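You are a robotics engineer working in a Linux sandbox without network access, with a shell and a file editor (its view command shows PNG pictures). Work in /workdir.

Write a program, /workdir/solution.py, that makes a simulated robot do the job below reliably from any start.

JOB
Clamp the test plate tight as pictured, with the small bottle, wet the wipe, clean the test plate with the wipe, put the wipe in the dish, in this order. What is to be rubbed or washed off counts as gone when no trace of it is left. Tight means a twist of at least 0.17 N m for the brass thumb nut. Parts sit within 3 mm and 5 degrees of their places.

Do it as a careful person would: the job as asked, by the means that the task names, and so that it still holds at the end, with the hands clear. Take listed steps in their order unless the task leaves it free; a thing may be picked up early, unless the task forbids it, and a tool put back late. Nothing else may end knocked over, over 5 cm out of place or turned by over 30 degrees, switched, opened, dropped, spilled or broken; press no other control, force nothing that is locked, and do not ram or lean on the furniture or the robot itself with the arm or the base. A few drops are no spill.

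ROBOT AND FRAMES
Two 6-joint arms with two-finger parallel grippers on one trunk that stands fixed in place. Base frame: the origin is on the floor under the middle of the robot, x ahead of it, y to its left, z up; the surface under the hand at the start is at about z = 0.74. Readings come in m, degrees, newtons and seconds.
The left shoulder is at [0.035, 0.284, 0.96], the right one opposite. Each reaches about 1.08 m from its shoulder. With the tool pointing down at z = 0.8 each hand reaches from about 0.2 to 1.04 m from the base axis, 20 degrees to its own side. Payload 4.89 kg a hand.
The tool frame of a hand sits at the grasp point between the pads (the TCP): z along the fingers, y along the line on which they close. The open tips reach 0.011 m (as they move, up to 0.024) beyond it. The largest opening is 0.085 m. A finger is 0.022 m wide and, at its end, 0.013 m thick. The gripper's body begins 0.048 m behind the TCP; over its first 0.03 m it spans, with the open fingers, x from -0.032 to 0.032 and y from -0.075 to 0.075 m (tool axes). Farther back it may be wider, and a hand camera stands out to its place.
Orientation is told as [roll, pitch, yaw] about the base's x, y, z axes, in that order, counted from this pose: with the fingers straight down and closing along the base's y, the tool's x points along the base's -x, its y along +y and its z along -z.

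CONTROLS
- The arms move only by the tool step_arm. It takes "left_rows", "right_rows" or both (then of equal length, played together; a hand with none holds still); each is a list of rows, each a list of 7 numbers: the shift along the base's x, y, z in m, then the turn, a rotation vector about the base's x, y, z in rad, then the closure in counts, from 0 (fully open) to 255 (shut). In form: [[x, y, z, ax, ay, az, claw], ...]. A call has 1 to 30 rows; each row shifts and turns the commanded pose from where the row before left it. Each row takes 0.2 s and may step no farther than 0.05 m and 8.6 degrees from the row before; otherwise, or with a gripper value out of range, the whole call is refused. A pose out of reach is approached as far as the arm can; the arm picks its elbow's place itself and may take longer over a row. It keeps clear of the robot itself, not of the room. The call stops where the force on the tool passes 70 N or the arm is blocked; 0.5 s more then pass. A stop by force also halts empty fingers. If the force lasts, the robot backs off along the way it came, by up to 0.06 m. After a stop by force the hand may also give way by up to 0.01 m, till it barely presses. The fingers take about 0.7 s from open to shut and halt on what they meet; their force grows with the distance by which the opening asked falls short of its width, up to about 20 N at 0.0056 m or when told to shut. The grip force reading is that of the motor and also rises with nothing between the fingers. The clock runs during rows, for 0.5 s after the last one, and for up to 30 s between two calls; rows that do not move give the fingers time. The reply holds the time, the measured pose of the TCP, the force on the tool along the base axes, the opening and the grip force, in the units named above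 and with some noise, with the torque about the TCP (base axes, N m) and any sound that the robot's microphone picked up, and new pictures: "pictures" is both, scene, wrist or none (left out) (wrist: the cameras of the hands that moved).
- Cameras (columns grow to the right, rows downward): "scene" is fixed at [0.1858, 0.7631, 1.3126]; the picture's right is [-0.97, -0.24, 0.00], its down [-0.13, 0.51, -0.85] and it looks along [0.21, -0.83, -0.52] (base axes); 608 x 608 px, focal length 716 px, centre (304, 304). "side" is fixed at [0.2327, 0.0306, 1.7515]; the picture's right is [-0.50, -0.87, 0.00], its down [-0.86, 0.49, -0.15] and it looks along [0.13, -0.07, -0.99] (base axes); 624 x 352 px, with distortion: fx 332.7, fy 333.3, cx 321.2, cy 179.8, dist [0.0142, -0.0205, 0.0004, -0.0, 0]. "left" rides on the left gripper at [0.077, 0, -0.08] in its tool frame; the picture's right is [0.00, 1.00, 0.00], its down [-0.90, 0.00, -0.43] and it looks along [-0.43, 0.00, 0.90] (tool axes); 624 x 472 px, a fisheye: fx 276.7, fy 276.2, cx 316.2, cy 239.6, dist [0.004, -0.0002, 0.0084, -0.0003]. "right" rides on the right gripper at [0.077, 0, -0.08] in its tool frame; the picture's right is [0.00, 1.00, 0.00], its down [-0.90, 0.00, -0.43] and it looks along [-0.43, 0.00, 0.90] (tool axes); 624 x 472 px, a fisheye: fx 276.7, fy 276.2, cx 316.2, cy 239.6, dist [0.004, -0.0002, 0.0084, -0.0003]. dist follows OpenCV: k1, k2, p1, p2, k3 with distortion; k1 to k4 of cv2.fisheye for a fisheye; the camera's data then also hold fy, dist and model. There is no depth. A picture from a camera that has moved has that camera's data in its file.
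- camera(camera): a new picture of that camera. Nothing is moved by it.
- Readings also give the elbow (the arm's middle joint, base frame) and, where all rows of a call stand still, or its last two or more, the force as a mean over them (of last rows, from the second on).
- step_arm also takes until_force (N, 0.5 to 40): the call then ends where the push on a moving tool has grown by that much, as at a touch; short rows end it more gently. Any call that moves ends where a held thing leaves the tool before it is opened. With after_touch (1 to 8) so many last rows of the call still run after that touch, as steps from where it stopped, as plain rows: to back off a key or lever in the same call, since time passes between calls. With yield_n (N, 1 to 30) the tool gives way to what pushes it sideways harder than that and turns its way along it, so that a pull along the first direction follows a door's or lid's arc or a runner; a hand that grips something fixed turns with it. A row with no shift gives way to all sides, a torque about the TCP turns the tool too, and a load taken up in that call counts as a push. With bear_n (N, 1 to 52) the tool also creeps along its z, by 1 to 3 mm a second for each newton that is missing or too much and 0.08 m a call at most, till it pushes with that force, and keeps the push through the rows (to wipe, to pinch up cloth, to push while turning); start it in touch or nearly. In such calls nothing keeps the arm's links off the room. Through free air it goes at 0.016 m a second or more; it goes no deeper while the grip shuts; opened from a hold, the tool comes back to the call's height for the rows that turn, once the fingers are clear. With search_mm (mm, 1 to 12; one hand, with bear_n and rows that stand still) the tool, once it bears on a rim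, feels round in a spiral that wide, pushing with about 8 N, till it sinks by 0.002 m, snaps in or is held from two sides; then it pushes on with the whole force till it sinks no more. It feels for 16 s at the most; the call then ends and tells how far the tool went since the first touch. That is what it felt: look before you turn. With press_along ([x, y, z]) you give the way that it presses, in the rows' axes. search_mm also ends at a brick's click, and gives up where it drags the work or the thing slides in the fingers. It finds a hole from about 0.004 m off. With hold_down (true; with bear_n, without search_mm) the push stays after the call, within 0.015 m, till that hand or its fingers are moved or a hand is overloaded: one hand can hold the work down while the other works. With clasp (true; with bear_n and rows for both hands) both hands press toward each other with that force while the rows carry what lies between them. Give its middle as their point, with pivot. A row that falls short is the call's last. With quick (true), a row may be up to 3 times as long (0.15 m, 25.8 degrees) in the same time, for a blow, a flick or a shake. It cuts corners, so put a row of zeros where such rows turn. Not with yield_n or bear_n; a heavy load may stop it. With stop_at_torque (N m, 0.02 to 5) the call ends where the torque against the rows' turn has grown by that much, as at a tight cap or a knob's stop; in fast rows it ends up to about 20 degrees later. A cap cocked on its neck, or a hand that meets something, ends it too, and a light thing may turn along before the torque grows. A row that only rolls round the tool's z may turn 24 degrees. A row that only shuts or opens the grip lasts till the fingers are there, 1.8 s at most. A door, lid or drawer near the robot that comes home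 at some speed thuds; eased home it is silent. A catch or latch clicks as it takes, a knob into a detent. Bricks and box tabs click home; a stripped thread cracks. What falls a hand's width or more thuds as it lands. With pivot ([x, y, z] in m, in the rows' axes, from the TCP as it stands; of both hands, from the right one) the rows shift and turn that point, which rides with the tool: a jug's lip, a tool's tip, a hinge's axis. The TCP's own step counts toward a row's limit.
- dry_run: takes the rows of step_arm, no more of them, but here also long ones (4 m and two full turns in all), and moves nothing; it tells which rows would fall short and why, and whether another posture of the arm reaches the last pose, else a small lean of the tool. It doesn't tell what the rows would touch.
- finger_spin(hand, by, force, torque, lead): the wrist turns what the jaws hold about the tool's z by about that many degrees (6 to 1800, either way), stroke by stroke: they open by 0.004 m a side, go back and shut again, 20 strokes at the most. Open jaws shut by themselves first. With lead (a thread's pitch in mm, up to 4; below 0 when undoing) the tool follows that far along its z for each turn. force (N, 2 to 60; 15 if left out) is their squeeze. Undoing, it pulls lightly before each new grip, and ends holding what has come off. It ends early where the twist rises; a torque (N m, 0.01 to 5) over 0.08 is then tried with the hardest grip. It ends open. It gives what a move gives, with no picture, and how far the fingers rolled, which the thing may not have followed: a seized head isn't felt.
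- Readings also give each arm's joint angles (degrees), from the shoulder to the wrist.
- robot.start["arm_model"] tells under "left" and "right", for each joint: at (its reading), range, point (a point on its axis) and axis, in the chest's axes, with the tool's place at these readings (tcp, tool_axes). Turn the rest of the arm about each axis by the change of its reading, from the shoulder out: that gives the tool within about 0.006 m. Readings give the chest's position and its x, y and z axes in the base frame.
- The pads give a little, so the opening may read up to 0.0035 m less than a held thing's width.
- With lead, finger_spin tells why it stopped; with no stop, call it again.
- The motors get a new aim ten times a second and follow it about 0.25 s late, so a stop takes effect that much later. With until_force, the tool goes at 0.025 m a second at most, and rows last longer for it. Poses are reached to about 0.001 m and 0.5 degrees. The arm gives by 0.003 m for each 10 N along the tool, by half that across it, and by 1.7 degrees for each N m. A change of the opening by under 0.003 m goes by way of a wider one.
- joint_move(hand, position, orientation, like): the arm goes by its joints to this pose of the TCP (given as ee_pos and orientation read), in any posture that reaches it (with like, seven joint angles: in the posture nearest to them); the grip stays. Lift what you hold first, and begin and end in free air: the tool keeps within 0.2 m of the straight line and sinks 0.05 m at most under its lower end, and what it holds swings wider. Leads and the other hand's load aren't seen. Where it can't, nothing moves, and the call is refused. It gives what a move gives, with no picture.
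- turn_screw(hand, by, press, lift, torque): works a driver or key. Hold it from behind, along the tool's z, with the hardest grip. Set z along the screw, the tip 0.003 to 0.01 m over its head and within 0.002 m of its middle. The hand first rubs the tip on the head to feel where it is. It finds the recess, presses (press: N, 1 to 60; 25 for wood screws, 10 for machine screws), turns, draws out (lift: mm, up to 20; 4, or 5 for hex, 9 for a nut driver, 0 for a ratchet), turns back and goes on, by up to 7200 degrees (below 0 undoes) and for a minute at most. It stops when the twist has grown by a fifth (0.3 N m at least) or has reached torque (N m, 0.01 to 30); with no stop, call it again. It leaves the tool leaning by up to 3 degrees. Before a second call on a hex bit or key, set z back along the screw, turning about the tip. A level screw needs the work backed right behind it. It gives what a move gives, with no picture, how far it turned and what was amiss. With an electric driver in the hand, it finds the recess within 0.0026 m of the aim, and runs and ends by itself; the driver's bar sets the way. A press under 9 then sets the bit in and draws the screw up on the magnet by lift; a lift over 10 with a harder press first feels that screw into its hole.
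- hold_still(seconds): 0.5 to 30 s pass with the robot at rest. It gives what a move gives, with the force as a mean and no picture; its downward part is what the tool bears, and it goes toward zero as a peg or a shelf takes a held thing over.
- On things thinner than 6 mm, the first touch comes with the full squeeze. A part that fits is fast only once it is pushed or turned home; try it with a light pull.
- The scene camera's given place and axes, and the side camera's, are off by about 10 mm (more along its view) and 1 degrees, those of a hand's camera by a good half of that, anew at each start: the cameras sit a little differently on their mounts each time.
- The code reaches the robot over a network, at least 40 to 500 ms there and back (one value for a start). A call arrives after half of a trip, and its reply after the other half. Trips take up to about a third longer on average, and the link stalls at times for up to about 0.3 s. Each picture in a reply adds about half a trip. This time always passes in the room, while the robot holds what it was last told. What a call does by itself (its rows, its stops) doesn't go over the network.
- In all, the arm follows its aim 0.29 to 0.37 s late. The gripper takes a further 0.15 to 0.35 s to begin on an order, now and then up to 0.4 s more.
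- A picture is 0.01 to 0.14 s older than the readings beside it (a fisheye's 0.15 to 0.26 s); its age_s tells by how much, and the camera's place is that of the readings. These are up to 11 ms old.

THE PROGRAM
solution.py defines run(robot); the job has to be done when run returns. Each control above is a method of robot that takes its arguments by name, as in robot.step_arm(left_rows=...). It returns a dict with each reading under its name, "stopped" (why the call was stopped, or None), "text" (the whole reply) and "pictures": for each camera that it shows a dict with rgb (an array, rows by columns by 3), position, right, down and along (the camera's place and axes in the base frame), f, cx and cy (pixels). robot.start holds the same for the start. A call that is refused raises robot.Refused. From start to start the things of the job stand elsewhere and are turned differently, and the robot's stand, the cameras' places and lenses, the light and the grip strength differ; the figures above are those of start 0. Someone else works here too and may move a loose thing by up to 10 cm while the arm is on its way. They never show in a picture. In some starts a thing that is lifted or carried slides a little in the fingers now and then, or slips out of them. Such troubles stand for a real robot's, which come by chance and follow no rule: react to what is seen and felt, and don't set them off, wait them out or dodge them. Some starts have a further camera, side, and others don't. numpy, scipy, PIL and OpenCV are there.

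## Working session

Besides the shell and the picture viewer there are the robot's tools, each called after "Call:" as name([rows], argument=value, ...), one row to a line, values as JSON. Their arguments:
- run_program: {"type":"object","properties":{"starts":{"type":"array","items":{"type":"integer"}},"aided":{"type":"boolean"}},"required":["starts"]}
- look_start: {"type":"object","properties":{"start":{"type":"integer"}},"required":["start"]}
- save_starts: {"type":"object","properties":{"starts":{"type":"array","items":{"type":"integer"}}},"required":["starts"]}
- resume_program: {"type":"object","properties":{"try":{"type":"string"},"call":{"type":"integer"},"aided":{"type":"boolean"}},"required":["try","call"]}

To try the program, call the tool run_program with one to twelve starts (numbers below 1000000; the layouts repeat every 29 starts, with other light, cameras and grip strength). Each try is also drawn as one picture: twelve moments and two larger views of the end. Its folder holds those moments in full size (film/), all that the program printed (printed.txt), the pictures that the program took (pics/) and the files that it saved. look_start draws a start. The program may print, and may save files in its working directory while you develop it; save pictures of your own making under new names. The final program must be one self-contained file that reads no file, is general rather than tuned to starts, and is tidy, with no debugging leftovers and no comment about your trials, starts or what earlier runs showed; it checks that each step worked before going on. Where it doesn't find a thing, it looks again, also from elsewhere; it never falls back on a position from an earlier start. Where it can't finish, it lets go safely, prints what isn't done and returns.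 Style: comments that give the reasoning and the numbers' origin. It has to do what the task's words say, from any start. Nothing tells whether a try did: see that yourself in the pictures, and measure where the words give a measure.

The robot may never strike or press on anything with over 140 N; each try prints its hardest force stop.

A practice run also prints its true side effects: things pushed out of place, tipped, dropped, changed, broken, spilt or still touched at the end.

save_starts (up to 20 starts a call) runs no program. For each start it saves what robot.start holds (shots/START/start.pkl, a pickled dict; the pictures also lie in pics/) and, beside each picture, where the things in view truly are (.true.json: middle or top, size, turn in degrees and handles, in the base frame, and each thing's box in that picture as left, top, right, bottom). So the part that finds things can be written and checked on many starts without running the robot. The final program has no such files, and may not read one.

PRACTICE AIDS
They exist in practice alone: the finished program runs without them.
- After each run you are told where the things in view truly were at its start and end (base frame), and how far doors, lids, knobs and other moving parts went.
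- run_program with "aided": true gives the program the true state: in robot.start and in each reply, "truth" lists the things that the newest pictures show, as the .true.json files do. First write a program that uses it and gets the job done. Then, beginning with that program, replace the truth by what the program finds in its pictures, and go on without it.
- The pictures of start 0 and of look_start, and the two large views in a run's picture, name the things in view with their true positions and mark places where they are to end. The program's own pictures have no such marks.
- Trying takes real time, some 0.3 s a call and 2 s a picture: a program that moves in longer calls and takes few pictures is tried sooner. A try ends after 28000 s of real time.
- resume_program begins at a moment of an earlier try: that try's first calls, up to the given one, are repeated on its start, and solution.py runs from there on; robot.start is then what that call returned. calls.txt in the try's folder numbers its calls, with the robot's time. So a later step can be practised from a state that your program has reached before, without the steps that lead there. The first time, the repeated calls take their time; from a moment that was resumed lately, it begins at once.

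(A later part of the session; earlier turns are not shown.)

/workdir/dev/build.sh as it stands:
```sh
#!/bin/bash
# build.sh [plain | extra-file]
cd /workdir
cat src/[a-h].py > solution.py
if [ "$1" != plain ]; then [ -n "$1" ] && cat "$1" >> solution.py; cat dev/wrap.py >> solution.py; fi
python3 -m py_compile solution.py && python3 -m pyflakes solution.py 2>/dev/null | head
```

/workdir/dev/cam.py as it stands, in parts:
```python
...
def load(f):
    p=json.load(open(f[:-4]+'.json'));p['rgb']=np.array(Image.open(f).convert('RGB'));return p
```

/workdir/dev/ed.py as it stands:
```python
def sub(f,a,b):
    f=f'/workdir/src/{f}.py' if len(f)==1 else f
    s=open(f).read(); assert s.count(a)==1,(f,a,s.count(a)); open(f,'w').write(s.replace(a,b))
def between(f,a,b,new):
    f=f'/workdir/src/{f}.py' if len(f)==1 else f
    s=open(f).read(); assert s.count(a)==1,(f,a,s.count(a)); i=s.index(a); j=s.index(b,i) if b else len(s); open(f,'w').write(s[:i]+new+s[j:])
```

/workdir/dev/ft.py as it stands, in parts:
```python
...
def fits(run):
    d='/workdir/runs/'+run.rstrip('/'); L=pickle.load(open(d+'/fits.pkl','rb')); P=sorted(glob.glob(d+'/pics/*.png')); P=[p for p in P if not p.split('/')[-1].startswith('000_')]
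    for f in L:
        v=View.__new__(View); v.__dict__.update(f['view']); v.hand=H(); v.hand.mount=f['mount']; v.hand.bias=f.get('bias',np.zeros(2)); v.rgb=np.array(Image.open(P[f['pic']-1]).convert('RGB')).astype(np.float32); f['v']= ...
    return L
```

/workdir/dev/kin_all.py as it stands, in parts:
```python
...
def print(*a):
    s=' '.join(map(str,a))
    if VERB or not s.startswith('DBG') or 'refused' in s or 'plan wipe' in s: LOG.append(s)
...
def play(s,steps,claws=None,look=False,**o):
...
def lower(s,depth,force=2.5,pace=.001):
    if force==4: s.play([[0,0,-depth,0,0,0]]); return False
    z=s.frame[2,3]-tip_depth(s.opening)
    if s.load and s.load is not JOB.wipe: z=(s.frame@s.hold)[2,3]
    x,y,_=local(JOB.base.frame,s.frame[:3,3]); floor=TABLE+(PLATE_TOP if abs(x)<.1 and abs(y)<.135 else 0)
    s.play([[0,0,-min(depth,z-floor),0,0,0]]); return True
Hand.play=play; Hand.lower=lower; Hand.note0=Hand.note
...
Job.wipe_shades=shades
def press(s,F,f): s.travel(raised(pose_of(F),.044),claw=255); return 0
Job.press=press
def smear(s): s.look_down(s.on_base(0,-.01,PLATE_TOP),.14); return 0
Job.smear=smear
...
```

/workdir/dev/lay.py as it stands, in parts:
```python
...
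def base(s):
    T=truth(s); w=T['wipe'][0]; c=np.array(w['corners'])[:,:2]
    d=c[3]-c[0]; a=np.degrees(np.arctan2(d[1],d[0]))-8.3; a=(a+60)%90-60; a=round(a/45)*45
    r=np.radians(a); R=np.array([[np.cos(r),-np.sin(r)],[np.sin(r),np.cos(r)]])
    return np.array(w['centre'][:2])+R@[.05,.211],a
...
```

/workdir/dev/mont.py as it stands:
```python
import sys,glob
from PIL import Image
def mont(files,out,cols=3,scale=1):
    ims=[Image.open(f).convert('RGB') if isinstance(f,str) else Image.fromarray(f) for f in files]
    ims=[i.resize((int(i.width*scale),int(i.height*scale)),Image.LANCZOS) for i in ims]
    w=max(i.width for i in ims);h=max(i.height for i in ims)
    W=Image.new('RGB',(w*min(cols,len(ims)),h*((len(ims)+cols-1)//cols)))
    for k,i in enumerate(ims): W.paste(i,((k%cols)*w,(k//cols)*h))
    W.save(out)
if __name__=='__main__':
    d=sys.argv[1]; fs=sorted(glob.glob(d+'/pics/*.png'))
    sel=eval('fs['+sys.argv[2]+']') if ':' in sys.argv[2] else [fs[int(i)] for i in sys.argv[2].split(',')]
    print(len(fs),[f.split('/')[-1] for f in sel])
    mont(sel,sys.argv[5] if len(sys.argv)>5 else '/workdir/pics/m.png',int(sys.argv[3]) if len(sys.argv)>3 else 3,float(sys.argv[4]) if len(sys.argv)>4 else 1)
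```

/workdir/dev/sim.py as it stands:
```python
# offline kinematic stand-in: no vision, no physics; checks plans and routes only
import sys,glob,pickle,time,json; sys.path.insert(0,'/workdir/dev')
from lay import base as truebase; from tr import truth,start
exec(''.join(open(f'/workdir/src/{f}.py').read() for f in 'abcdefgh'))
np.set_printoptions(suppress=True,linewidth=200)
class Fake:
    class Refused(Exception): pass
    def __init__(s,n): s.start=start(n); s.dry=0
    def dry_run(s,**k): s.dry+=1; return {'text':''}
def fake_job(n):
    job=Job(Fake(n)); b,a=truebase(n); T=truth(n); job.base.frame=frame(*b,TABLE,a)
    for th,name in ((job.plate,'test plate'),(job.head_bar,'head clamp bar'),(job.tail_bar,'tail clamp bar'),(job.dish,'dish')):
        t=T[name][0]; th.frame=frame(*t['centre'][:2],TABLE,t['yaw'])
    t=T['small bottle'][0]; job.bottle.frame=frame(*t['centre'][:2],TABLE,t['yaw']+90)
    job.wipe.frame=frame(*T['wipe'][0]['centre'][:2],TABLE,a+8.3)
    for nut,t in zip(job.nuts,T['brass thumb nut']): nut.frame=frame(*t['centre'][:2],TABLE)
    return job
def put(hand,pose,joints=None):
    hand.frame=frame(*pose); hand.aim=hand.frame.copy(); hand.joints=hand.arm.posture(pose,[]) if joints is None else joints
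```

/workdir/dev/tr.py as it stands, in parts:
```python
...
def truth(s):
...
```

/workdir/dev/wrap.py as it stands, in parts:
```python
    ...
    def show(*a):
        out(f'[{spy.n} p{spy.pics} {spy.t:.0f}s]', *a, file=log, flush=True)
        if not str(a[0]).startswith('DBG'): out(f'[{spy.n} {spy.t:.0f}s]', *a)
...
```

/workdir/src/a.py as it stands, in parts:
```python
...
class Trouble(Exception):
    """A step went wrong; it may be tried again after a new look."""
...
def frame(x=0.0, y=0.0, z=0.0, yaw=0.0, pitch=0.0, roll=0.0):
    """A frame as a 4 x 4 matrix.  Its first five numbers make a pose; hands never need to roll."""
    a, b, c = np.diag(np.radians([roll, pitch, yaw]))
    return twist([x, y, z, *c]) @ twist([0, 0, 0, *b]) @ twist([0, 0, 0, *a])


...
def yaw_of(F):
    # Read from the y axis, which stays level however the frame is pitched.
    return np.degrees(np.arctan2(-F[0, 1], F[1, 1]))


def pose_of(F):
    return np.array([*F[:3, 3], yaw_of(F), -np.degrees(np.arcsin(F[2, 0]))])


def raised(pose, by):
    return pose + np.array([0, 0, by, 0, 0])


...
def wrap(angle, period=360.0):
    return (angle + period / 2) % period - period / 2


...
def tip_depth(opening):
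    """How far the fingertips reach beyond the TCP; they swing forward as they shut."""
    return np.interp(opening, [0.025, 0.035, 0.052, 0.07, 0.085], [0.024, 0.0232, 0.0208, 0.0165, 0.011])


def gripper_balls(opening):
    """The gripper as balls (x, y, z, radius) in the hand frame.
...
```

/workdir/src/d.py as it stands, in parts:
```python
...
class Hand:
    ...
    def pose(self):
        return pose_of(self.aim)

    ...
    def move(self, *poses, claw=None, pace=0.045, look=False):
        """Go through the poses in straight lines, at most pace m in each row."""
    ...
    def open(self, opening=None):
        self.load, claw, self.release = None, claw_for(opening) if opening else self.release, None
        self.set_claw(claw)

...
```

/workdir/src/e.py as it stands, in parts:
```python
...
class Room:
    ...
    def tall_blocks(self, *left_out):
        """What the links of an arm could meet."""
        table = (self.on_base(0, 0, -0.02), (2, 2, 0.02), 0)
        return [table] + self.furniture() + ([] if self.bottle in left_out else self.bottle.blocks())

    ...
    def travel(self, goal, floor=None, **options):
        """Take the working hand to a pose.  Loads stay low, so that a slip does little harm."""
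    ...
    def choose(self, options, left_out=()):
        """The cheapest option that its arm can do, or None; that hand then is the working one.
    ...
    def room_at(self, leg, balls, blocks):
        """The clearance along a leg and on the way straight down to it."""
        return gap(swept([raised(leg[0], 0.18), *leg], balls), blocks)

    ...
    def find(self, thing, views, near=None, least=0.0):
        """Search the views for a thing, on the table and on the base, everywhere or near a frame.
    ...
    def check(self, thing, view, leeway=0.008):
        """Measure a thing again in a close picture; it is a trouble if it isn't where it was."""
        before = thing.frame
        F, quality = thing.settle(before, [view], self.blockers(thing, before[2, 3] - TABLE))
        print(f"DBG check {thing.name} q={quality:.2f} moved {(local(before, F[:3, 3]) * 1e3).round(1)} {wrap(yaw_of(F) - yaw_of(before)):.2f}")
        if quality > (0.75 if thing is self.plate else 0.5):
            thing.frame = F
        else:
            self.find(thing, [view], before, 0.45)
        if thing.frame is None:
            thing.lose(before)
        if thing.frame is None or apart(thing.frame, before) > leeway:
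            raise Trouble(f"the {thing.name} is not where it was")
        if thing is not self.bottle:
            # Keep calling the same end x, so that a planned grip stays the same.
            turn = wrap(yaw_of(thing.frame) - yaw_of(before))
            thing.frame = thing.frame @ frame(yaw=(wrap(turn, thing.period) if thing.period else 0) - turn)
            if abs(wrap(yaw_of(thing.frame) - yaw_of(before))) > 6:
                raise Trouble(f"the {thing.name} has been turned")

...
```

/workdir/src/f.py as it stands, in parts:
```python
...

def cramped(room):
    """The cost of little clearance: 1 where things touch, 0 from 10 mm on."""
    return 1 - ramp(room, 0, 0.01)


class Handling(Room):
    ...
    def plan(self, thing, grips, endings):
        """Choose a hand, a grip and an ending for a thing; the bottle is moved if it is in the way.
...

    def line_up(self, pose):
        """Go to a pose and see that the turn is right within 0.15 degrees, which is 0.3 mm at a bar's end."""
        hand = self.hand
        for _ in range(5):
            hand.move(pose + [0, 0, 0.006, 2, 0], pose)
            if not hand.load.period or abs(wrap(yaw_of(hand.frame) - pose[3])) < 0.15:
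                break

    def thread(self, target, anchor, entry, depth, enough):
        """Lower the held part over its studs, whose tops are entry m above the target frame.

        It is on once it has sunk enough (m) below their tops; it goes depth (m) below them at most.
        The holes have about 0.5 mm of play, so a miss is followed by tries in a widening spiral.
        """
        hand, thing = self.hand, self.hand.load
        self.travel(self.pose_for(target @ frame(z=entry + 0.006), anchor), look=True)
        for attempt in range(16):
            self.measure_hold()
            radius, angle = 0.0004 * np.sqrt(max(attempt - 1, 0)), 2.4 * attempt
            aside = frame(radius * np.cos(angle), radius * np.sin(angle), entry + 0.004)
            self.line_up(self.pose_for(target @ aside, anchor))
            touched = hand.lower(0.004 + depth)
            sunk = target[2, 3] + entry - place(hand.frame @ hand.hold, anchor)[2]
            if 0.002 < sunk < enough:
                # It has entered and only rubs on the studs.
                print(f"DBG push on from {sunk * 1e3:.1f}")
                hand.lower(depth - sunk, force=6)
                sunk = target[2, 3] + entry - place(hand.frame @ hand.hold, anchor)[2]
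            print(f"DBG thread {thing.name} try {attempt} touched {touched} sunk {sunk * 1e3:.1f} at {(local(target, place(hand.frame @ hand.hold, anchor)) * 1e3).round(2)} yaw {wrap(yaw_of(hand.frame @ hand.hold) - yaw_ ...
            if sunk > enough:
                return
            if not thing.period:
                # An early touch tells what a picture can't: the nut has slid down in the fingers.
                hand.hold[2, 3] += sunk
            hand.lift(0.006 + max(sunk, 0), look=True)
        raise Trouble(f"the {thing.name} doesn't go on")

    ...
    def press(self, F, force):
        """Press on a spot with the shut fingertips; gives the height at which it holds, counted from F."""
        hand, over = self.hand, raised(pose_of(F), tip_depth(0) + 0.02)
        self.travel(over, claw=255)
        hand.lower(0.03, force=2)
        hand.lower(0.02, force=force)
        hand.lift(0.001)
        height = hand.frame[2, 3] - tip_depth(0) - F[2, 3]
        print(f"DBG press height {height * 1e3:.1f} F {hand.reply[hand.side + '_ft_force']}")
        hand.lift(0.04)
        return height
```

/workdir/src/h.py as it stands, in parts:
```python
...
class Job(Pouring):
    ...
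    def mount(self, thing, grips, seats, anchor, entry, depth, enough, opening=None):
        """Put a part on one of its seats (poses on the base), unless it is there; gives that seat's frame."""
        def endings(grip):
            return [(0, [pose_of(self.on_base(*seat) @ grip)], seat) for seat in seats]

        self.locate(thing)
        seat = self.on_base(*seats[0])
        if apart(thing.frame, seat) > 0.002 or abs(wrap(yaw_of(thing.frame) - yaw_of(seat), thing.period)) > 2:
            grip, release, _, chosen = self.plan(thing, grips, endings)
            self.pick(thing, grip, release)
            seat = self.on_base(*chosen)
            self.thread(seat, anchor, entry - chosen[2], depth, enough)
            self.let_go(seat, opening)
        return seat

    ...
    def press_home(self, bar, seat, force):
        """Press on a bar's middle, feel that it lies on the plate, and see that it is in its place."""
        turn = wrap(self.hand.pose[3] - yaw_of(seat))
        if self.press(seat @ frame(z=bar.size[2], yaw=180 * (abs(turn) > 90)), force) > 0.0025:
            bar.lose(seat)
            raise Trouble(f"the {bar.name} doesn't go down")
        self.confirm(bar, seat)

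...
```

Call:
resume_program(try="053_start54", call=37, aided=true)

```text
start 54: the program ran to its end; ended at 122 s after 18 calls; force stops 0; side effects: none; picture: runs/055_start54/film.png
truly, at the start (base frame, m): test plate middle [0.358, 0.343, 0.749], turned 95.0 degrees; head clamp bar middle [0.481, 0.343, 0.746], turned -93.0 degrees; tail clamp bar middle [0.538, 0.349, 0.747], turned 92.0 degrees; brass thumb nut middle [0.636, 0.22, 0.747], turned -7.0 degrees; brass thumb nut middle [0.6, -0.009, 0.747], turned 21.0 degrees; small bottle middle [0.527, 0.004, 0.813], turned 113.0 degrees; wipe middle [0.352, -0.16, 0.743]; waste top [0.574, -0.148, 0.744], turned -3.0 degrees; small bottle flip lid middle [0.499, -0.008, 0.902], turned to 130.0 degrees (shut 0.0, open 140.0); small bottle cap middle [0.527, 0.004, 0.88], turned 113.0 degrees; leaflet middle [0.788, 0.038, 0.873], turned -89.0 degrees; dish middle [0.574, -0.148, 0.751], turned -3.0 degrees; keeper cap middle [0.452, 0.69, 0.874], turned -90.0 degrees; scrap tray middle [0.452, 0.555, 0.757], turned -90.0 degrees; gum pipe middle [0.452, 0.795, 0.853], turned -90.0 degrees
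truly, at the end (base frame, m): test plate middle [0.358, 0.343, 0.749], turned 95.0 degrees; head clamp bar middle [0.481, 0.343, 0.746], turned -93.0 degrees; tail clamp bar middle [0.538, 0.349, 0.747], turned 92.0 degrees; brass thumb nut middle [0.636, 0.22, 0.747], turned -7.0 degrees; brass thumb nut middle [0.6, -0.009, 0.747], turned 21.0 degrees; small bottle middle [0.527, 0.004, 0.813], turned 113.0 degrees; wipe middle [0.352, -0.16, 0.743]; waste top [0.574, -0.148, 0.744], turned -3.0 degrees; keeper cap middle [0.452, 0.69, 0.874], turned -90.0 degrees; gum pipe middle [0.452, 0.795, 0.853], turned -90.0 degrees; scrap tray middle [0.452, 0.555, 0.757], turned -90.0 degrees; steel roller middle [0.452, 0.795, 0.819], turned -90.0 degrees; new blue roller middle [0.452, 0.795, 0.786], turned -90.0 degrees; keeper cap middle [0.452, 0.9, 0.874], turned -90.0 degrees
truly, parts that move: small bottle flip lid turns from 0 (shut) to 140 (open) degrees: 130 at the start, 130 to 130 on the way, 130 at the end
, 94.5, 0) 9 right hand would fall short: row 7, 8, 9 (row 7: the arm would meet the other arm; short by 0.076 m and 20.0 degrees; no clear posture reaches the last pose from here; it does with the tool turned by [-1.0, 15.0, 0.0] degrees about the base axes)
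[6 113s] right (0.283, 0.337, 0.768, 94.5, 15) 9 right hand would fall short: row 7, 8, 9 (row 7: the arm would meet the other arm; short by 0.083 m and 22.0 degrees; no clear posture reaches the last pose from here; it does with the tool turned by [20.0, 22.0, -5.0] degrees about the base axes)
[7 113s] right (0.283, 0.337, 0.768, 94.5, -15) 9 right hand would fall short: row 7, 8, 9 (row 7: the arm would meet the other arm; short by 0.066 m and 18.0 degrees; another posture of the arm reaches the last pose)
[8 116s] parked [ 0.15   0.85   1.251 60.2   -0.   ]
[9 116s] right (0.283, 0.337, 0.768, 94.5, 0) 9 right hand would fall short: row 7, 8, 9 (row 7: the arm would meet the other arm; short by 0.01 m and 3.0 degrees; no clear posture reaches the last pose from here; it does with the tool turned by [-1.0, 15.0, 0.0] degrees about the base axes)
[10 116s] right (0.283, 0.337, 0.768, 94.5, 15) 9 right hand would fall short: row 7, 8, 9 (row 7: the arm would meet the other arm; short by 0.049 m and 13.0 degrees; no clear posture reaches the last pose from here; it does with the tool turned by [10.0, 11.0, -3.0] degrees about the base axes)
[11 116s] right (0.283, 0.337, 0.768, 94.5, -15) 9 every row is in reach
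[14 121s] left (0.283, 0.337, 0.768, 94.5, 0) 5 left hand would fall short: row 5 (row 5: the arm would meet the robot's body; short by 0.077 m and 0.0 degrees; another posture of the arm reaches the last pose)
[15 121s] left (0.283, 0.337, 0.768, 94.5, 15) 5 left hand would fall short: row 4, 5 (row 4: the arm would meet the robot's body; short by 0.09 m and 0.0 degrees; another posture of the arm reaches the last pose)
[16 121s] left (0.283, 0.337, 0.768, 94.5, -15) 5 left hand would fall short: row 5 (row 5: the arm would meet the robot's body; short by 0.045 m and 0.0 degrees; no clear posture reaches the last pose from here; it does with the tool turned by [1.0, -14.0, -4.0] degrees about the base axes)
[17 121s] left (0.283, 0.337, 0.768, 94.5, 25) 5 left hand would fall short: row 3, 4, 5 (row 3: the arm would meet the robot's body; short by 0.017 m and 6.0 degrees; another posture of the arm reaches the last pose)
[18 121s] left (0.283, 0.337, 0.768, 94.5, -25) 5 every row is in reach
```

```bash
cd /workdir; cat dev/lay.py | head -30; cat dev/tr.py; ls shots | sort -n | tr '\n' ' '; for d in runs/053_*; do echo $d $(grep -m1 "calibrate right" $d/dbg.txt | cut -d'[' -f3); done
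```

```text
import sys; sys.path.insert(0,'/workdir/dev')
from tr import *; import numpy as np, cv2
from mont import mont
def base(s):
    T=truth(s); w=T['wipe'][0]; c=np.array(w['corners'])[:,:2]
    d=c[3]-c[0]; a=np.degrees(np.arctan2(d[1],d[0]))-8.3; a=(a+60)%90-60; a=round(a/45)*45
    r=np.radians(a); R=np.array([[np.cos(r),-np.sin(r)],[np.sin(r),np.cos(r)]])
    return np.array(w['centre'][:2])+R@[.05,.211],a
if __name__=='__main__':
  ims=[]
  for s in range(int(sys.argv[1]),int(sys.argv[2])):
    T=truth(s); im=np.full((340,360,3),255,np.uint8); S=340
    P=lambda p:(int(180-p[1]*S),int(340-p[0]*S))
    def box(c,sz,yaw,col,fill=1):
        r=np.radians(yaw); R=np.array([[np.cos(r),-np.sin(r)],[np.sin(r),np.cos(r)]])
        q=np.array([P(np.array(c[:2])+R@[a*sz[0]/2,b*sz[1]/2]) for a,b in((1,1),(1,-1),(-1,-1),(-1,1))]); cv2.polylines(im,[q],True,col,fill,cv2.LINE_AA)
        return R
    b,a=base(s); box(b,[.2,.27],a,(0,90,60),2)
    for n,col in (('test plate',(0,0,255)),('head clamp bar',(120,120,120)),('tail clamp bar',(255,0,0)),('dish',(0,150,150)),('leaflet',(0,0,0)),('scrap tray',(200,180,0))):
        for t in T.get(n,[]):
            R=box(t['centre'],t['size'],t['yaw'],col)
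            if n=='test plate': cv2.line(im,P(t['centre'][:2]+R@[-.1,.075]),P(t['centre'][:2]+R@[.1,.075]),col,3)
    for t in T['brass thumb nut']: cv2.circle(im,P(t['centre']),4,(220,150,0),-1)
    t=T['small bottle'][0]; cv2.circle(im,P(t['centre']),8,(200,0,200),1); r=np.radians(t['yaw']+90); cv2.line(im,P(t['centre']),P(t['centre'][:2]+.043*np.array([np.cos(r),np.sin(r)])),(200,0,200),2)
    box(T['wipe'][0]['centre'],[.075,.075],a+8,(150,150,255))
    for y in(.42,-.42): cv2.circle(im,P((.06,y)),20,(0,0,0),1)
    st=start(s)
    for h in('left','right'): cv2.drawMarker(im,P(st[h+'_ee_pos']),(0,0,0),cv2.MARKER_CROSS,6)
    cv2.putText(im,str(s)+(' S' if 'side' in st['pictures'] else ''),(5,20),0,.6,(0,0,0),2); cv2.rectangle(im,(0,0),(359,339),(0,0,0)); ims.append(im)
  mont(ims,'/workdir/pics/m.png',5,1)
import json,glob,pickle
def truth(s):
    th={}
    for f in glob.glob(f'/workdir/shots/{s}/pics/*.true.json'):
        for t in json.load(open(f))['things']:
            c=t.get('centre',t.get('top'))
            th[(t['name'],tuple(c))]=t
    out={}
    for (n,c),t in sorted(th.items()): out.setdefault(n,[]).append(t)
    return out
def start(s): return pickle.load(open(f'/workdir/shots/{s}/start.pkl','rb'))
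0 1 2 3 4 5 6 7 8 9 10 11 12 13 14 15 16 17 18 19 20 21 22 23 24 25 26 27 28 46 54 runs/053_start36 0.4526 -0.0507 0.74 0.1217 -0. ] bias
runs/053_start38 0.4021 -0.0501 0.74 0.0714 -0. ] bias
runs/053_start40 0.3521 -0.0501 0.74 0.0472 -0. ] bias
runs/053_start41 0.4024 0.0002 0.74 0.066 -0. ] bias
runs/053_start44 0.4022 -0.0994 0.74 0.1728 -0. ] bias
runs/053_start45 0.5676 -0.001 0.74 -45.0157 -0. ] bias
runs/053_start46 0.3519 -0. 0.74 0.0179 -0. ] bias
runs/053_start50 0.5671 -0.0016 0.74 -45.0078 -0. ] bias
runs/053_start51 0.4515 0.0001 0.74 0.0776 -0. ] bias
runs/053_start53 0.4029 -0.1006 0.74 0.037 -0. ] bias
runs/053_start54 0.4024 0.0498 0.74 0.0621 -0. ] bias
runs/053_start57 0.5672 -0.0017 0.74 -45.0466 -0. ] bias
```

Call:
save_starts(starts=[83,112,141,170,199,228,257,286,315,344,373,402,431,460])

```text
shots/83: start.pkl, pics/000_scene.true.json, pics/000_right.true.json, pics/000_left.true.json, pics/000_side.true.json
shots/112: start.pkl, pics/000_scene.true.json, pics/000_right.true.json, pics/000_left.true.json, pics/000_side.true.json
shots/141: start.pkl, pics/000_scene.true.json, pics/000_right.true.json, pics/000_left.true.json, pics/000_side.true.json
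shots/170: start.pkl, pics/000_scene.true.json, pics/000_right.true.json, pics/000_left.true.json, pics/000_side.true.json
shots/199: start.pkl, pics/000_scene.true.json, pics/000_right.true.json, pics/000_left.true.json, pics/000_side.true.json
shots/228: start.pkl, pics/000_scene.true.json, pics/000_right.true.json, pics/000_left.true.json, pics/000_side.true.json
shots/257: start.pkl, pics/000_scene.true.json, pics/000_right.true.json, pics/000_left.true.json, pics/000_side.true.json
shots/286: start.pkl, pics/000_scene.true.json, pics/000_right.true.json, pics/000_left.true.json, pics/000_side.true.json
shots/315: start.pkl, pics/000_scene.true.json, pics/000_right.true.json, pics/000_left.true.json, pics/000_side.true.json
shots/344: start.pkl, pics/000_scene.true.json, pics/000_right.true.json, pics/000_left.true.json, pics/000_side.true.json
shots/373: start.pkl, pics/000_scene.true.json, pics/000_right.true.json, pics/000_left.true.json, pics/000_side.true.json
shots/402: start.pkl, pics/000_scene.true.json, pics/000_right.true.json, pics/000_left.true.json, pics/000_side.true.json
shots/431: start.pkl, pics/000_scene.true.json, pics/000_right.true.json, pics/000_left.true.json, pics/000_side.true.json
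shots/460: start.pkl, pics/000_scene.true.json, pics/000_right.true.json, pics/000_left.true.json, pics/000_side.true.json
```

```bash
cd /workdir; cat > dev/t28.py <<'E'
import sys; sys.path.insert(0,'/workdir/dev')
from lay import *
for n in [25,54,83,112,141,170,199,228,257,286,315,344,373,402,431,460,17,46]:
    try:
        T=truth(n); b,a=base(n); p=T['test plate'][0]
        print(n,b.round(3),a,p['centre'][:2],p['yaw'],[t['centre'][:2] for t in T['brass thumb nut']],T['small bottle'][0]['centre'][:2])
    except Exception as e: print(n,e)
for n in range(29):
    T=truth(n); b,a=base(n); p=T['test plate'][0]; r=np.radians(p['yaw']); lip=np.array(p['centre'][:2])+.075*np.array([-np.sin(r),np.cos(r)])
    print(n,b.round(2),a,'lip',lip.round(2),p['yaw'])
E
python3 dev/t28.py
```

```text
25 [0.402 0.051] 0 [0.358, 0.343] 95.0 [[0.6, -0.009], [0.636, 0.22]] [0.527, 0.004]
54 [0.402 0.051] 0 [0.358, 0.343] 95.0 [[0.6, -0.009], [0.636, 0.22]] [0.527, 0.004]
83 [0.402 0.051] 0 [0.358, 0.343] 95.0 [[0.6, -0.009], [0.636, 0.22]] [0.527, 0.004]
112 [0.402 0.051] 0 [0.358, 0.343] 95.0 [[0.6, -0.009], [0.636, 0.22]] [0.527, 0.004]
141 [0.402 0.051] 0 [0.358, 0.343] 95.0 [[0.6, -0.009], [0.636, 0.22]] [0.527, 0.004]
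170 [0.402 0.051] 0 [0.358, 0.343] 95.0 [[0.6, -0.009], [0.636, 0.22]] [0.527, 0.004]
199 [0.402 0.051] 0 [0.358, 0.343] 95.0 [[0.6, -0.009], [0.636, 0.22]] [0.527, 0.004]
228 [0.402 0.051] 0 [0.358, 0.343] 95.0 [[0.6, -0.009], [0.635, 0.22]] [0.527, 0.004]
257 [0.402 0.051] 0 [0.358, 0.343] 95.0 [[0.6, -0.009], [0.636, 0.22]] [0.527, 0.004]
286 [0.402 0.051] 0 [0.358, 0.343] 95.0 [[0.6, -0.009], [0.636, 0.22]] [0.527, 0.004]
315 [0.402 0.051] 0 [0.358, 0.343] 95.0 [[0.6, -0.009], [0.636, 0.22]] [0.527, 0.004]
344 [0.402 0.051] 0 [0.358, 0.343] 95.0 [[0.6, -0.009], [0.636, 0.22]] [0.527, 0.004]
373 [0.402 0.051] 0 [0.358, 0.343] 95.0 [[0.6, -0.009], [0.636, 0.22]] [0.527, 0.004]
402 [0.402 0.051] 0 [0.358, 0.343] 95.0 [[0.6, -0.009], [0.636, 0.22]] [0.527, 0.004]
431 [0.402 0.051] 0 [0.358, 0.343] 95.0 [[0.6, -0.009], [0.636, 0.22]] [0.527, 0.004]
460 [0.402 0.051] 0 [0.358, 0.343] 95.0 [[0.6, -0.009], [0.636, 0.22]] [0.527, 0.004]
17 [0.352 0.001] 0 [0.31, 0.203] 4.0 [[0.386, -0.164], [0.573, 0.187]] [0.533, -0.222]
46 [0.352 0.001] 0 [0.31, 0.203] 4.0 [[0.386, -0.164], [0.573, 0.187]] [0.533, -0.222]
0 [ 0.35 -0.05] 0 lip [0.26 0.17] 85.0
1 [ 0.45 -0.05] 0 lip [0.48 0.21] -93.0
2 [ 0.35 -0.05] 0 lip [0.4  0.21] -93.0
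3 [ 0.35 -0.05] 0 lip [0.42 0.21] -89.0
4 [ 0.4  -0.05] 0 lip [0.37 0.26] -1.0
5 [0.45 0.  ] 0 lip [0.5  0.27] -38.0
6 [ 0.45 -0.05] 0 lip [0.4  0.28] 14.0
7 [ 0.45 -0.05] 0 lip [0.52 0.21] -90.0
8 [ 0.4  -0.15] 0 lip [0.44 0.12] -93.0
9 [ 0.4  -0.05] 0 lip [0.44 0.22] -95.0
10 [ 0.45 -0.15] 0 lip [0.5  0.12] -84.0
11 [ 0.35 -0.05] 0 lip [0.25 0.12] 70.0
12 [0.4 0. ] 0 lip [0.42 0.27] -87.0
13 [ 0.45 -0.05] 0 lip [0.51 0.22] -91.0
14 [ 0.57 -0.  ] -45 lip [0.79 0.19] -138.0
15 [ 0.4 -0.1] 0 lip [0.45 0.15] -65.0
16 [ 0.57 -0.  ] -45 lip [0.68 0.16] 138.0
17 [0.35 0.  ] 0 lip [0.3  0.28] 4.0
18 [ 0.45 -0.05] 0 lip [0.52 0.2 ] -90.0
19 [ 0.45 -0.05] 0 lip [0.48 0.24] -94.0
20 [ 0.55 -0.05] 0 lip [0.55 0.16] 176.0
21 [ 0.57 -0.  ] -45 lip [0.81 0.2 ] -130.0
22 [0.45 0.  ] 0 lip [0.51 0.28] -94.0
23 [0.35 0.  ] 0 lip [0.41 0.29] -94.0
24 [ 0.4 -0.1] 0 lip [0.45 0.16] -99.0
25 [0.4  0.05] 0 lip [0.28 0.34] 95.0
26 [ 0.45 -0.05] 0 lip [0.48 0.24] -84.0
27 [ 0.65 -0.05] 0 lip [0.55 0.21] 98.0
28 [ 0.57 -0.  ] -45 lip [0.8  0.19] -133.0
```

```bash
cd /workdir; cat > dev/t29.py <<'E'
import pickle,numpy as np
exec(''.join(open(f'/workdir/src/{f}.py').read() for f in 'a'))
np.set_printoptions(suppress=True,linewidth=200)
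for f in pickle.load(open('/workdir/runs/053_start46/fits.pkl','rb')):
    if 30<=f['pic']<=41: print(f['by'],f['call'],f['pic'],pose_of(f['view']['hand_frame']).round(4),pose_of(f['out'][0]).round(4),round(f['out'][1],2),[t.get('centre') for t in f['truth'] if 'nut' in t['name']])
E
python3 dev/t29.py; grep -h "thread nut" runs/05[0-3]_*/dbg.txt | awk '{print $0}' | sed 's/.*try/try/' | cut -c1-90
```

```text
<genexpr> 94 30 [  0.5724   0.188    0.8905 179.7993   0.2   ] [ 0.573   0.1871  0.74   -0.0065 -0.    ] 0.67 [[0.386, -0.164, 0.747], [0.573, 0.187, 0.747]]
<genexpr> 95 31 [  0.5722   0.187    0.8055 179.799    0.3   ] [ 0.5729  0.1869  0.74   -0.0065 -0.    ] 0.97 [[0.386, -0.164, 0.747], [0.573, 0.187, 0.747]]
measure_hold 100 32 [  0.5728   0.1876   0.7995 179.799    0.3   ] [ 0.5728  0.1875  0.7694 -0.0065  0.    ] 0.93 [[0.386, -0.164, 0.747], [0.573, 0.187, 0.777]]
measure_hold 101 33 [  0.4055   0.0604   0.8119 179.799    0.3   ] [ 0.4052  0.0605  0.7818 -0.0065  0.    ] 0.93 [[0.386, -0.164, 0.747], [0.406, 0.06, 0.789]]
see_nut 105 34 [  0.406    0.0607   0.8244 179.6      0.1   ] [ 0.4058  0.06    0.7739  0.0149 -0.    ] 0.97 [[0.386, -0.164, 0.747], [0.406, 0.06, 0.781]]
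see_nut 108 35 [  0.4055   0.0602   0.8246 179.7     -0.5   ] [ 0.4058  0.06    0.771   0.0149 -0.    ] 0.97 [[0.386, -0.164, 0.747], [0.406, 0.06, 0.778]]
see_nut 111 36 [   0.4054    0.0596    0.8239 -180.       -0.    ] [ 0.4058  0.0602  0.7701  0.0149 -0.    ] 0.97 [[0.386, -0.164, 0.747], [0.406, 0.06, 0.777]]
<genexpr> 116 37 [   0.3875   -0.1638    0.8905 -105.        0.1   ] [ 0.3859 -0.1631  0.74   -0.0065 -0.    ] 0.97 [[0.386, -0.164, 0.747], [0.406, 0.06, 0.777]]
<genexpr> 117 38 [   0.3864   -0.1637    0.8058 -105.        0.1   ] [ 0.3862 -0.1636  0.74   -0.0065 -0.    ] 0.97 [[0.386, -0.164, 0.747], [0.406, 0.06, 0.777]]
measure_hold 122 39 [   0.3871   -0.1635    0.7998 -105.        0.1   ] [ 0.3867 -0.164   0.77   -0.0065 -0.    ] 0.87 [[0.387, -0.164, 0.778], [0.406, 0.06, 0.777]]
measure_hold 124 40 [  0.4086  -0.0592   0.8132 179.9997  -0.1   ] [  0.4076  -0.0588   0.7834 -75.0062   0.2449] 0.94 [[0.408, -0.059, 0.791], [0.406, 0.06, 0.777]]
see_nut 128 41 [   0.405    -0.0595    0.8233 -179.8998    0.1   ] [ 0.4057 -0.0599  0.7731  0.0149 -0.    ] 0.0 [[0.425, -0.043, 0.781], [0.406, 0.06, 0.777]]
try 0 touched True sunk -3.1 at [ 0.89  0.92 10.51] yaw 0.20 F [1.7, 3.6, -0.8]
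try 1 touched True sunk -4.4 at [ 0.97 -0.08 11.79] yaw -0.09 F [0.6, 0.3, 0.5]
try 2 touched True sunk -4.4 at [ 1.09 -0.36 11.79] yaw 0.31 F [0.4, -0.7, 0.7]
try 3 touched True sunk -4.2 at [ 1.23 -0.18 11.59] yaw 0.31 F [0.3, 0.3, -1.6]
try 4 touched True sunk -4.2 at [-0.24 -0.35 11.59] yaw 0.01 F [0.0, -0.3, -0.2]
try 5 touched True sunk -4.2 at [ 1.05 -0.27 11.6 ] yaw -0.09 F [-0.8, 0.6, -0.3]
try 6 touched True sunk -3.7 at [ 0.29  1.2  11.1 ] yaw 0.21 F [2.5, 3.9, -1.9]
try 7 touched True sunk -4.9 at [-0.07 -1.08 12.29] yaw -0.09 F [0.6, 1.0, 0.9]
try 8 touched True sunk -5.5 at [ 1.83  1.01 12.89] yaw 0.11 F [0.4, 0.0, 0.5]
try 9 touched True sunk -5.0 at [-0.7   0.09 12.39] yaw -0.09 F [-0.2, 0.6, 0.1]
try 10 touched True sunk -4.5 at [ 1.1  -1.29 11.89] yaw 0.01 F [0.0, 0.0, 0.0]
try 11 touched True sunk -4.9 at [ 0.75  1.23 12.3 ] yaw -0.29 F [-1.5, 0.2, 1.5]
try 12 touched True sunk -3.4 at [-1.46 -0.71 10.8 ] yaw 0.01 F [-0.5, -0.4, 0.4]
try 13 touched True sunk -4.9 at [ 1.94  0.23 12.3 ] yaw -0.09 F [-0.2, 0.1, 1.1]
try 14 touched True sunk -4.7 at [-0.94  1.33 12.1 ] yaw 0.21 F [0.0, -0.5, 0.7]
try 15 touched True sunk -3.3 at [-0.29 -2.06 10.7 ] yaw 0.01 F [-0.2, 0.9, -1.2]
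try 0 touched True sunk 1.1 at [0.22 0.54 6.31] yaw 0.11 F [0.2, 0.7, -0.1]
try 0 touched True sunk 0.9 at [-1.33 -1.21  6.5 ] yaw 0.41 F [-0.2, -0.3, 0.4]
try 0 touched True sunk 0.9 at [-0.14 -0.43  6.5 ] yaw 0.24 F [0.4, 0.6, -0.3]
try 0 touched True sunk -0.0 at [0.65 1.88 7.4 ] yaw -0.16 F [-0.5, 0.9, 0.1]
try 0 touched True sunk 1.3 at [-0.39 -0.04  6.1 ] yaw 0.24 F [-1.1, -0.5, 0.3]
try 0 touched True sunk 1.2 at [-0.07  0.28  6.2 ] yaw -0.06 F [0.7, -0.7, 0.2]
try 0 touched True sunk 1.1 at [-0.26  0.17  6.3 ] yaw 0.08 F [-0.1, 0.1, -0.4]
try 0 touched True sunk 1.1 at [0.25 0.12 6.3 ] yaw -0.02 F [0.2, 0.0, 0.6]
try 0 touched True sunk 0.8 at [ 0.09 -0.47  6.6 ] yaw -0.09 F [0.0, -0.4, 0.3]
try 0 touched True sunk 0.8 at [-1.38 -0.35  6.6 ] yaw 0.10 F [-0.1, 0.6, 0.3]
try 0 touched True sunk 1.4 at [-0.   -0.22  6.  ] yaw 0.38 F [0.1, 0.5, -0.6]
try 0 touched True sunk -0.0 at [0.82 1.32 7.4 ] yaw -0.03 F [0.2, -0.3, 0.5]
try 0 touched True sunk -0.3 at [-0.36 -0.66  7.7 ] yaw 0.17 F [0.6, 0.6, -1.8]
try 0 touched True sunk -0.6 at [-0.65 -0.34  8.  ] yaw -0.06 F [-0.6, -0.7, -0.7]
try 0 touched True sunk 1.1 at [ 0.48 -0.13  6.3 ] yaw -0.16 F [-0.5, 2.0, -2.8]
try 0 touched True sunk 1.1 at [-0.45  0.36  6.3 ] yaw -0.23 F [-0.3, -0.4, 1.1]
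try 0 touched True sunk 0.8 at [-0.16  0.49  6.6 ] yaw 0.28 F [-0.9, 0.9, -0.6]
try 0 touched True sunk 0.5 at [ 1.33 -0.4   6.9 ] yaw 0.37 F [-0.3, 2.4, -0.9]
try 0 touched True sunk 1.0 at [0.13 0.11 6.4 ] yaw 0.27 F [-0.2, 2.7, 1.7]
try 0 touched True sunk 1.1 at [-0.07 -0.19  6.3 ] yaw 0.13 F [0.7, 0.3, 0.2]
try 0 touched True sunk 0.9 at [0.42 0.01 6.5 ] yaw 0.13 F [1.1, -0.5, -0.4]
try 0 touched True sunk 1.3 at [-0.08 -0.54  6.1 ] yaw -0.14 F [0.7, -0.3, 0.0]
try 0 touched True sunk -0.4 at [-0.27 -0.77  7.81] yaw 0.16 F [1.4, 4.0, 0.3]
try 0 touched True sunk 0.9 at [-0.52 -0.07  6.5 ] yaw 0.09 F [0.5, 0.8, -0.8]
try 0 touched True sunk -0.0 at [-0.04  2.41  7.4 ] yaw 0.29 F [0.4, -0.1, 0.8]
try 0 touched True sunk 0.8 at [-0.54  0.02  6.6 ] yaw -0.03 F [0.2, 0.9, -0.8]
try 0 touched True sunk 0.1 at [0.02 0.65 7.3 ] yaw 0.17 F [0.4, 3.4, 1.1]
try 0 touched True sunk 0.8 at [ 0.74 -0.06  6.6 ] yaw 0.10 F [1.6, -1.8, -3.1]
try 0 touched True sunk 0.7 at [-0.44  0.07  6.7 ] yaw 0.20 F [0.6, 0.3, 0.0]
try 0 touched True sunk -0.5 at [ 0.71 -0.42  7.9 ] yaw 0.12 F [0.2, -1.6, 0.7]
try 0 touched True sunk -0.0 at [ 0.32 -0.58  7.4 ] yaw 0.02 F [0.1, -0.5, -0.5]
try 0 touched True sunk 1.0 at [-0.51  0.1   6.4 ] yaw 0.29 F [-0.1, -0.2, 0.9]
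try 0 touched True sunk 0.9 at [-0.35 -0.48  6.5 ] yaw 0.09 F [0.6, 1.6, 0.3]
```

```bash
cd /workdir; grep -h "DBG check" runs/05[0-3]_*/dbg.txt | awk '{q=$0; sub(/.*q=/,"",q); sub(/ .*/,"",q); if (q<0.62) print}' | cut -c1-100 | head -70; cat dev/ed.py
```

```text
[53 p19 194s] DBG check plate q=0.13 moved [-3.2 -0.8  0. ] 1.40
[70 p20 285s] DBG check plate q=0.15 moved [-1.2  1.2  0. ] 0.99
[84 p21 355s] DBG check plate q=0.07 moved [2.4 0.4 0. ] 1.27
[76 p29 184s] DBG check silver bar q=0.61 moved [-0.4  1.1  0. ] -0.00
[325 p81 1061s] DBG check dish q=0.00 moved [0. 0. 0.] 0.00
[263 p71 675s] DBG check wipe q=0.00 moved [0. 0. 0.] 0.00
[242 p68 892s] DBG check dish q=0.40 moved [ 0.5 -0.7  0. ] 0.02
[100 p37 408s] DBG check nut q=0.00 moved [0. 0. 0.] 0.00
[263 p77 941s] DBG check dish q=0.48 moved [-0.4  1.1  0. ] -0.05
[53 p19 201s] DBG check plate q=0.15 moved [-4.9  1.4  0. ] 1.16
[72 p21 321s] DBG check plate q=0.14 moved [-4.5  1.5  0. ] 1.12
[91 p23 441s] DBG check plate q=0.11 moved [-6.  2.  0.] 0.43
[110 p25 562s] DBG check plate q=0.10 moved [-6.4  2.5  0. ] 0.38
[129 p27 682s] DBG check plate q=0.10 moved [-0.9  2.7  0. ] 1.06
[146 p28 784s] DBG check plate q=0.05 moved [-0.3  1.8  0. ] 1.62
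[166 p30 908s] DBG check plate q=0.09 moved [-2.2  1.9  0. ] 1.64
[183 p31 1008s] DBG check plate q=0.08 moved [-1.6  5.4  0. ] 1.76
[55 p25 140s] DBG check silver bar q=0.00 moved [0.2 7.7 0. ] -0.79
[58 p26 148s] DBG check silver bar q=0.00 moved [0.1 1.8 0. ] -0.15
[53 p19 184s] DBG check plate q=0.13 moved [3.1 2.4 0. ] 4.75
[70 p20 276s] DBG check plate q=0.06 moved [2.7 2.4 0. ] 4.86
[131 p39 563s] DBG check nut q=0.00 moved [0. 0. 0.] 0.00
[291 p76 1045s] DBG check dish q=0.57 moved [1.1 1.1 0. ] -0.43
[53 p19 193s] DBG check plate q=0.23 moved [2.5 4.9 0. ] 3.20
[96 p37 385s] DBG check nut q=0.00 moved [0. 0. 0.] 0.00
[238 p69 866s] DBG check dish q=0.60 moved [0.8 0.  0. ] -0.02
[273 p72 973s] DBG check dish q=0.49 moved [-1.3  1.1  0. ] 0.07
[301 p76 1054s] DBG check dish q=0.49 moved [-1.6  0.8  0. ] 0.00
[328 p80 1121s] DBG check dish q=0.44 moved [ 0.8 -1.   0. ] 0.06
[357 p84 1202s] DBG check dish q=0.47 moved [ 0.9 -1.1  0. ] -0.01
[386 p88 1280s] DBG check dish q=0.49 moved [-0.8 -0.8  0. ] -0.04
[415 p92 1367s] DBG check dish q=0.49 moved [ 0.9 -1.7  0. ] 0.12
[443 p96 1444s] DBG check dish q=0.49 moved [-1.2  0.9  0. ] -0.05
[470 p100 1516s] DBG check dish q=0.50 moved [-1.1  0.7  0. ] 0.01
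[496 p104 1584s] DBG check dish q=0.56 moved [-1.1 -0.6  0. ] 0.05
def sub(f,a,b):
    f=f'/workdir/src/{f}.py' if len(f)==1 else f
    s=open(f).read(); assert s.count(a)==1,(f,a,s.count(a)); open(f,'w').write(s.replace(a,b))
def between(f,a,b,new):
    f=f'/workdir/src/{f}.py' if len(f)==1 else f
    s=open(f).read(); assert s.count(a)==1,(f,a,s.count(a)); i=s.index(a); j=s.index(b,i) if b else len(s); open(f,'w').write(s[:i]+new+s[j:])
```

```bash
cd /workdir; python3 - <<'E'
exec(open('/workdir/dev/ed.py').read())
sub('e','''        if quality > (0.75 if thing is self.plate else 0.5):
            thing.frame = F
        else:
            self.find(thing, [view], before, 0.45)
''','''        # A thing that has gone fits by 0.2 at most.  But the plate's print offers many false edges, and
        # a wedged plate is partly out of sight; of the dish's shiny rim, half may not show.
        if quality > {self.plate: 0.75, self.dish: 0.3}.get(thing, 0.5):
            thing.frame = F
        else:
            self.find(thing, [view], before, 0 if thing is self.plate else 0.45)
''')
between('f','    def line_up(self, pose):','    def thread(','''    def line_up(self, pose):
        """Go to a pose and see that it is met within 0.6 mm and 0.15 degrees, which is 0.3 mm at a bar's end."""
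        hand = self.hand
        for _ in range(8):
            hand.move(pose + [0, 0, 0.006, 2, 0], pose)
            miss = hand.frame[:2, 3] - pose[:2]
            print(f"DBG line up {(miss * 1e3).round(1)} {wrap(yaw_of(hand.frame) - pose[3]):.2f}")
            if np.hypot(*miss) > 0.0006:
                # That is more than chance: most of it will be the same at the next landing.
                hand.aim[:2, 3] += 0.6 * (hand.frame - hand.aim)[:2, 3]
            elif not hand.load.period or abs(wrap(yaw_of(hand.frame) - pose[3])) < 0.15:
                break

''')
sub('f','''            radius, angle = 0.0004 * np.sqrt(max(attempt - 1, 0)), 2.4 * attempt
''','''            radius, angle = 0.0004 * np.sqrt(max(attempt - 1, 0)) * bool(thing.period), 2.4 * attempt
''')
sub('f','''def cramped(room):''','''def leaning(grip, pitch):
    """A grip from above, turned about the closing line with the fingertips' lower corner at the same height."""
    turn = np.radians(pitch)
    return frame(z=0.011 * abs(np.sin(turn)) - tip_depth(0) * (1 - np.cos(turn))) @ grip @ frame(pitch=pitch)


def cramped(room):''')
sub('h','''            grip, release, _, chosen = self.plan(thing, grips, endings)
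''','''            # Close to a shoulder, only a hand that leans keeps its arm off the robot; that is the last resort.
            leaners = [(3 + abs(pitch) / 30, leaning(grip, pitch), width)
                       for cost, grip, width in grips if cost == 0 for pitch in (-35, -25, -15, 15, 25, 35)]
            grip, release, _, chosen = self.plan(thing, grips + leaners, endings)
''')
E
dev/build.sh; python3 dev/kin_all.py 25 -v | head -20
```

```text
25 plate:r2 head:r3 nutL:r2 nutR:r13 tail:r3 wet:r FAIL10 rows 510 shift [94. 74.]
     DBG wedge 0.0000
     DBG plan plate right pick [  0.283   0.336   0.77   95.    -25.   ] put [  0.477   0.051   0.786 -90.    -25.   ] open 0.013
     DBG line up [0. 0.] 0.00
     DBG thread plate try 0 touched True sunk 20.4 at [ 0.  54.   0.6] yaw 0.00 F 0
     DBG plan silver bar right pick [  0.482   0.358   0.77  -93.     -0.   ] put [  0.456   0.066   0.786 -90.     -0.   ] open 0.034
     DBG line up [0. 0.] 0.00
     DBG thread silver bar try 0 touched True sunk 12.0 at [ 0.  -0.   8.4] yaw 0.00 F 0
       close to tall 0.001 travel
     DBG plan nut right pick [  0.6    -0.009   0.77  120.     -0.   ] put [ 0.456  0.111  0.806 75.    -0.   ] open 0.037
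     DBG line up [0. 0.] 0.00
     DBG thread nut try 0 touched True sunk 3.0 at [0.  0.  4.4] yaw -0.00 F 0
     DBG spin torque asked None None [ 0.456  0.111  0.804 75.     0.   ] 9
     DBG plan bottle right [  0.556  -0.064   0.868 113.    -60.   ] [  0.623   0.074   0.828 113.    -60.   ]
     DBG squeeze 112 2.5 30
     DBG squeeze 114 5.0 30
     DBG squeeze 116 7.5 30
     DBG squeeze 118 10.0 30
     DBG squeeze 120 12.5 30
     DBG squeeze 122 15.0 30
```

```bash
cd /workdir; python3 dev/kin_all.py 25 -v | grep -v squeeze | tail -32 | cut -c1-220
```

```text
     DBG thread plate try 0 touched True sunk 20.4 at [ 0.  54.   0.6] yaw 0.00 F 0
     DBG plan silver bar right pick [  0.482   0.358   0.77  -93.     -0.   ] put [  0.456   0.066   0.786 -90.     -0.   ] open 0.034
     DBG line up [0. 0.] 0.00
     DBG thread silver bar try 0 touched True sunk 12.0 at [ 0.  -0.   8.4] yaw 0.00 F 0
       close to tall 0.001 travel
     DBG plan nut right pick [  0.6    -0.009   0.77  120.     -0.   ] put [ 0.456  0.111  0.806 75.    -0.   ] open 0.037
     DBG line up [0. 0.] 0.00
     DBG thread nut try 0 touched True sunk 3.0 at [0.  0.  4.4] yaw -0.00 F 0
     DBG spin torque asked None None [ 0.456  0.111  0.804 75.     0.   ] 9
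     DBG plan bottle right [  0.556  -0.064   0.868 113.    -60.   ] [  0.623   0.074   0.828 113.    -60.   ]
     DBG grasp 122 0.0487 15.0
       shifted bottle [94. 74.  0.]
     DBG plan nut right pick [   0.636    0.22     0.77  -165.      -0.   ] put [   0.456   -0.009    0.806 -180.      -0.   ] open 0.037
     DBG line up [0. 0.] -0.00
     DBG thread nut try 0 touched True sunk 3.0 at [-0.   0.   4.4] yaw 0.00 F 0
     DBG spin torque asked None None [   0.456   -0.009    0.804 -180.       0.   ] 9
     DBG plan red bar right pick [ 0.539  0.329  0.768 92.    -0.   ] put [ 0.339  0.031  0.785 90.    -0.   ] open 0.030
     DBG line up [0. 0.] 0.00
     DBG thread red bar try 0 touched True sunk 10.9 at [0. 0. 0.] yaw 0.00 F 0
     Not sure: the red bar is down, but no click was heard.
     DBG plan bottle right [  0.593   0.146   0.868 -67.    -60.   ] [  0.365  -0.207   0.9   105.    -60.   ] [  0.555   0.008   0.828 -67.    -60.   ]
     DBG grasp 122 0.0487 15.0
     Traceback (most recent call last):
  File "/workdir/dev/kin_all.py", line 76, in <module>
    try: ok=job.persist(step,3)
            ~~~~~~~~~~~^^^^^^^^
  File "<string>", line 1939, in persist
  File "<string>", line 1508, in wet_wipe
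  File "<string>", line 1487, in squirt
  File "<string>", line 1469, in wipe_colours
AttributeError: 'FV' object has no attribute 'camera'
```

```bash
cd /workdir; nproc; python3 - <<'E'
exec(open('/workdir/dev/ed.py').read())
sub('f','''        hand, over = self.hand, raised(pose_of(F), tip_depth(0) + 0.02)
        self.travel(over, claw=255)
''','''        poses = [pose_of(F @ frame(z=tip_depth(0), yaw=yaw)) for yaw in range(0, 360, 90)]
        rooms = [self.room_at([pose], gripper_balls(0.02), self.tall_blocks()[1:]) for pose in poses]
        legs, _ = self.choose([(abs(wrap(pose[3] - hand.pose[3])) / 720 + cramped(room / 2), hand, [[pose]], None)
                               for pose, room in zip(poses, rooms) for hand in self.hands if room > 0.003])
        if legs is None:
            raise Trouble("no room to press")
        hand = self.hand
        self.travel(raised(legs[0][0], 0.02), claw=255)
''')
sub('h','''        turn = wrap(self.hand.pose[3] - yaw_of(seat))
        if self.press(seat @ frame(z=bar.size[2], yaw=180 * (abs(turn) > 90)), force) > 0.0025:
''','''        if self.press(seat @ frame(z=bar.size[2]), force) > 0.0025:
''')
sub('/workdir/dev/kin_all.py','''def press(s,F,f): s.travel(raised(pose_of(F),.044),claw=255); return 0
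Job.press=press
''','''press0=Job.press
def press(s,F,f): press0(s,F,f); s.hand.sounds='snap'; return 0
Job.press=press
Job.wipe_colours=lambda s,v: np.ones((50,3))*[.8,1,1.2]
''')
sub('/workdir/dev/kin_all.py','''    s.play([[0,0,-min(depth,z-floor),0,0,0]]); return True''','''    if sys._getframe(1).f_code.co_name=='press': floor+=.013
    s.play([[0,0,-min(depth,z-floor),0,0,0]]); return True''')
E
dev/build.sh; time (seq 0 28 | OMP_NUM_THREADS=1 OPENBLAS_NUM_THREADS=1 xargs -P $(nproc) -n 1 python3 dev/kin_all.py > dev/kin.txt 2>&1); grep -v "plan wipe" dev/kin.txt | cut -c1-170
```

```text
2
Still running in the background as job /tmp/bash_jobs.1000/578ebd7c31cb (pid 2571).
```

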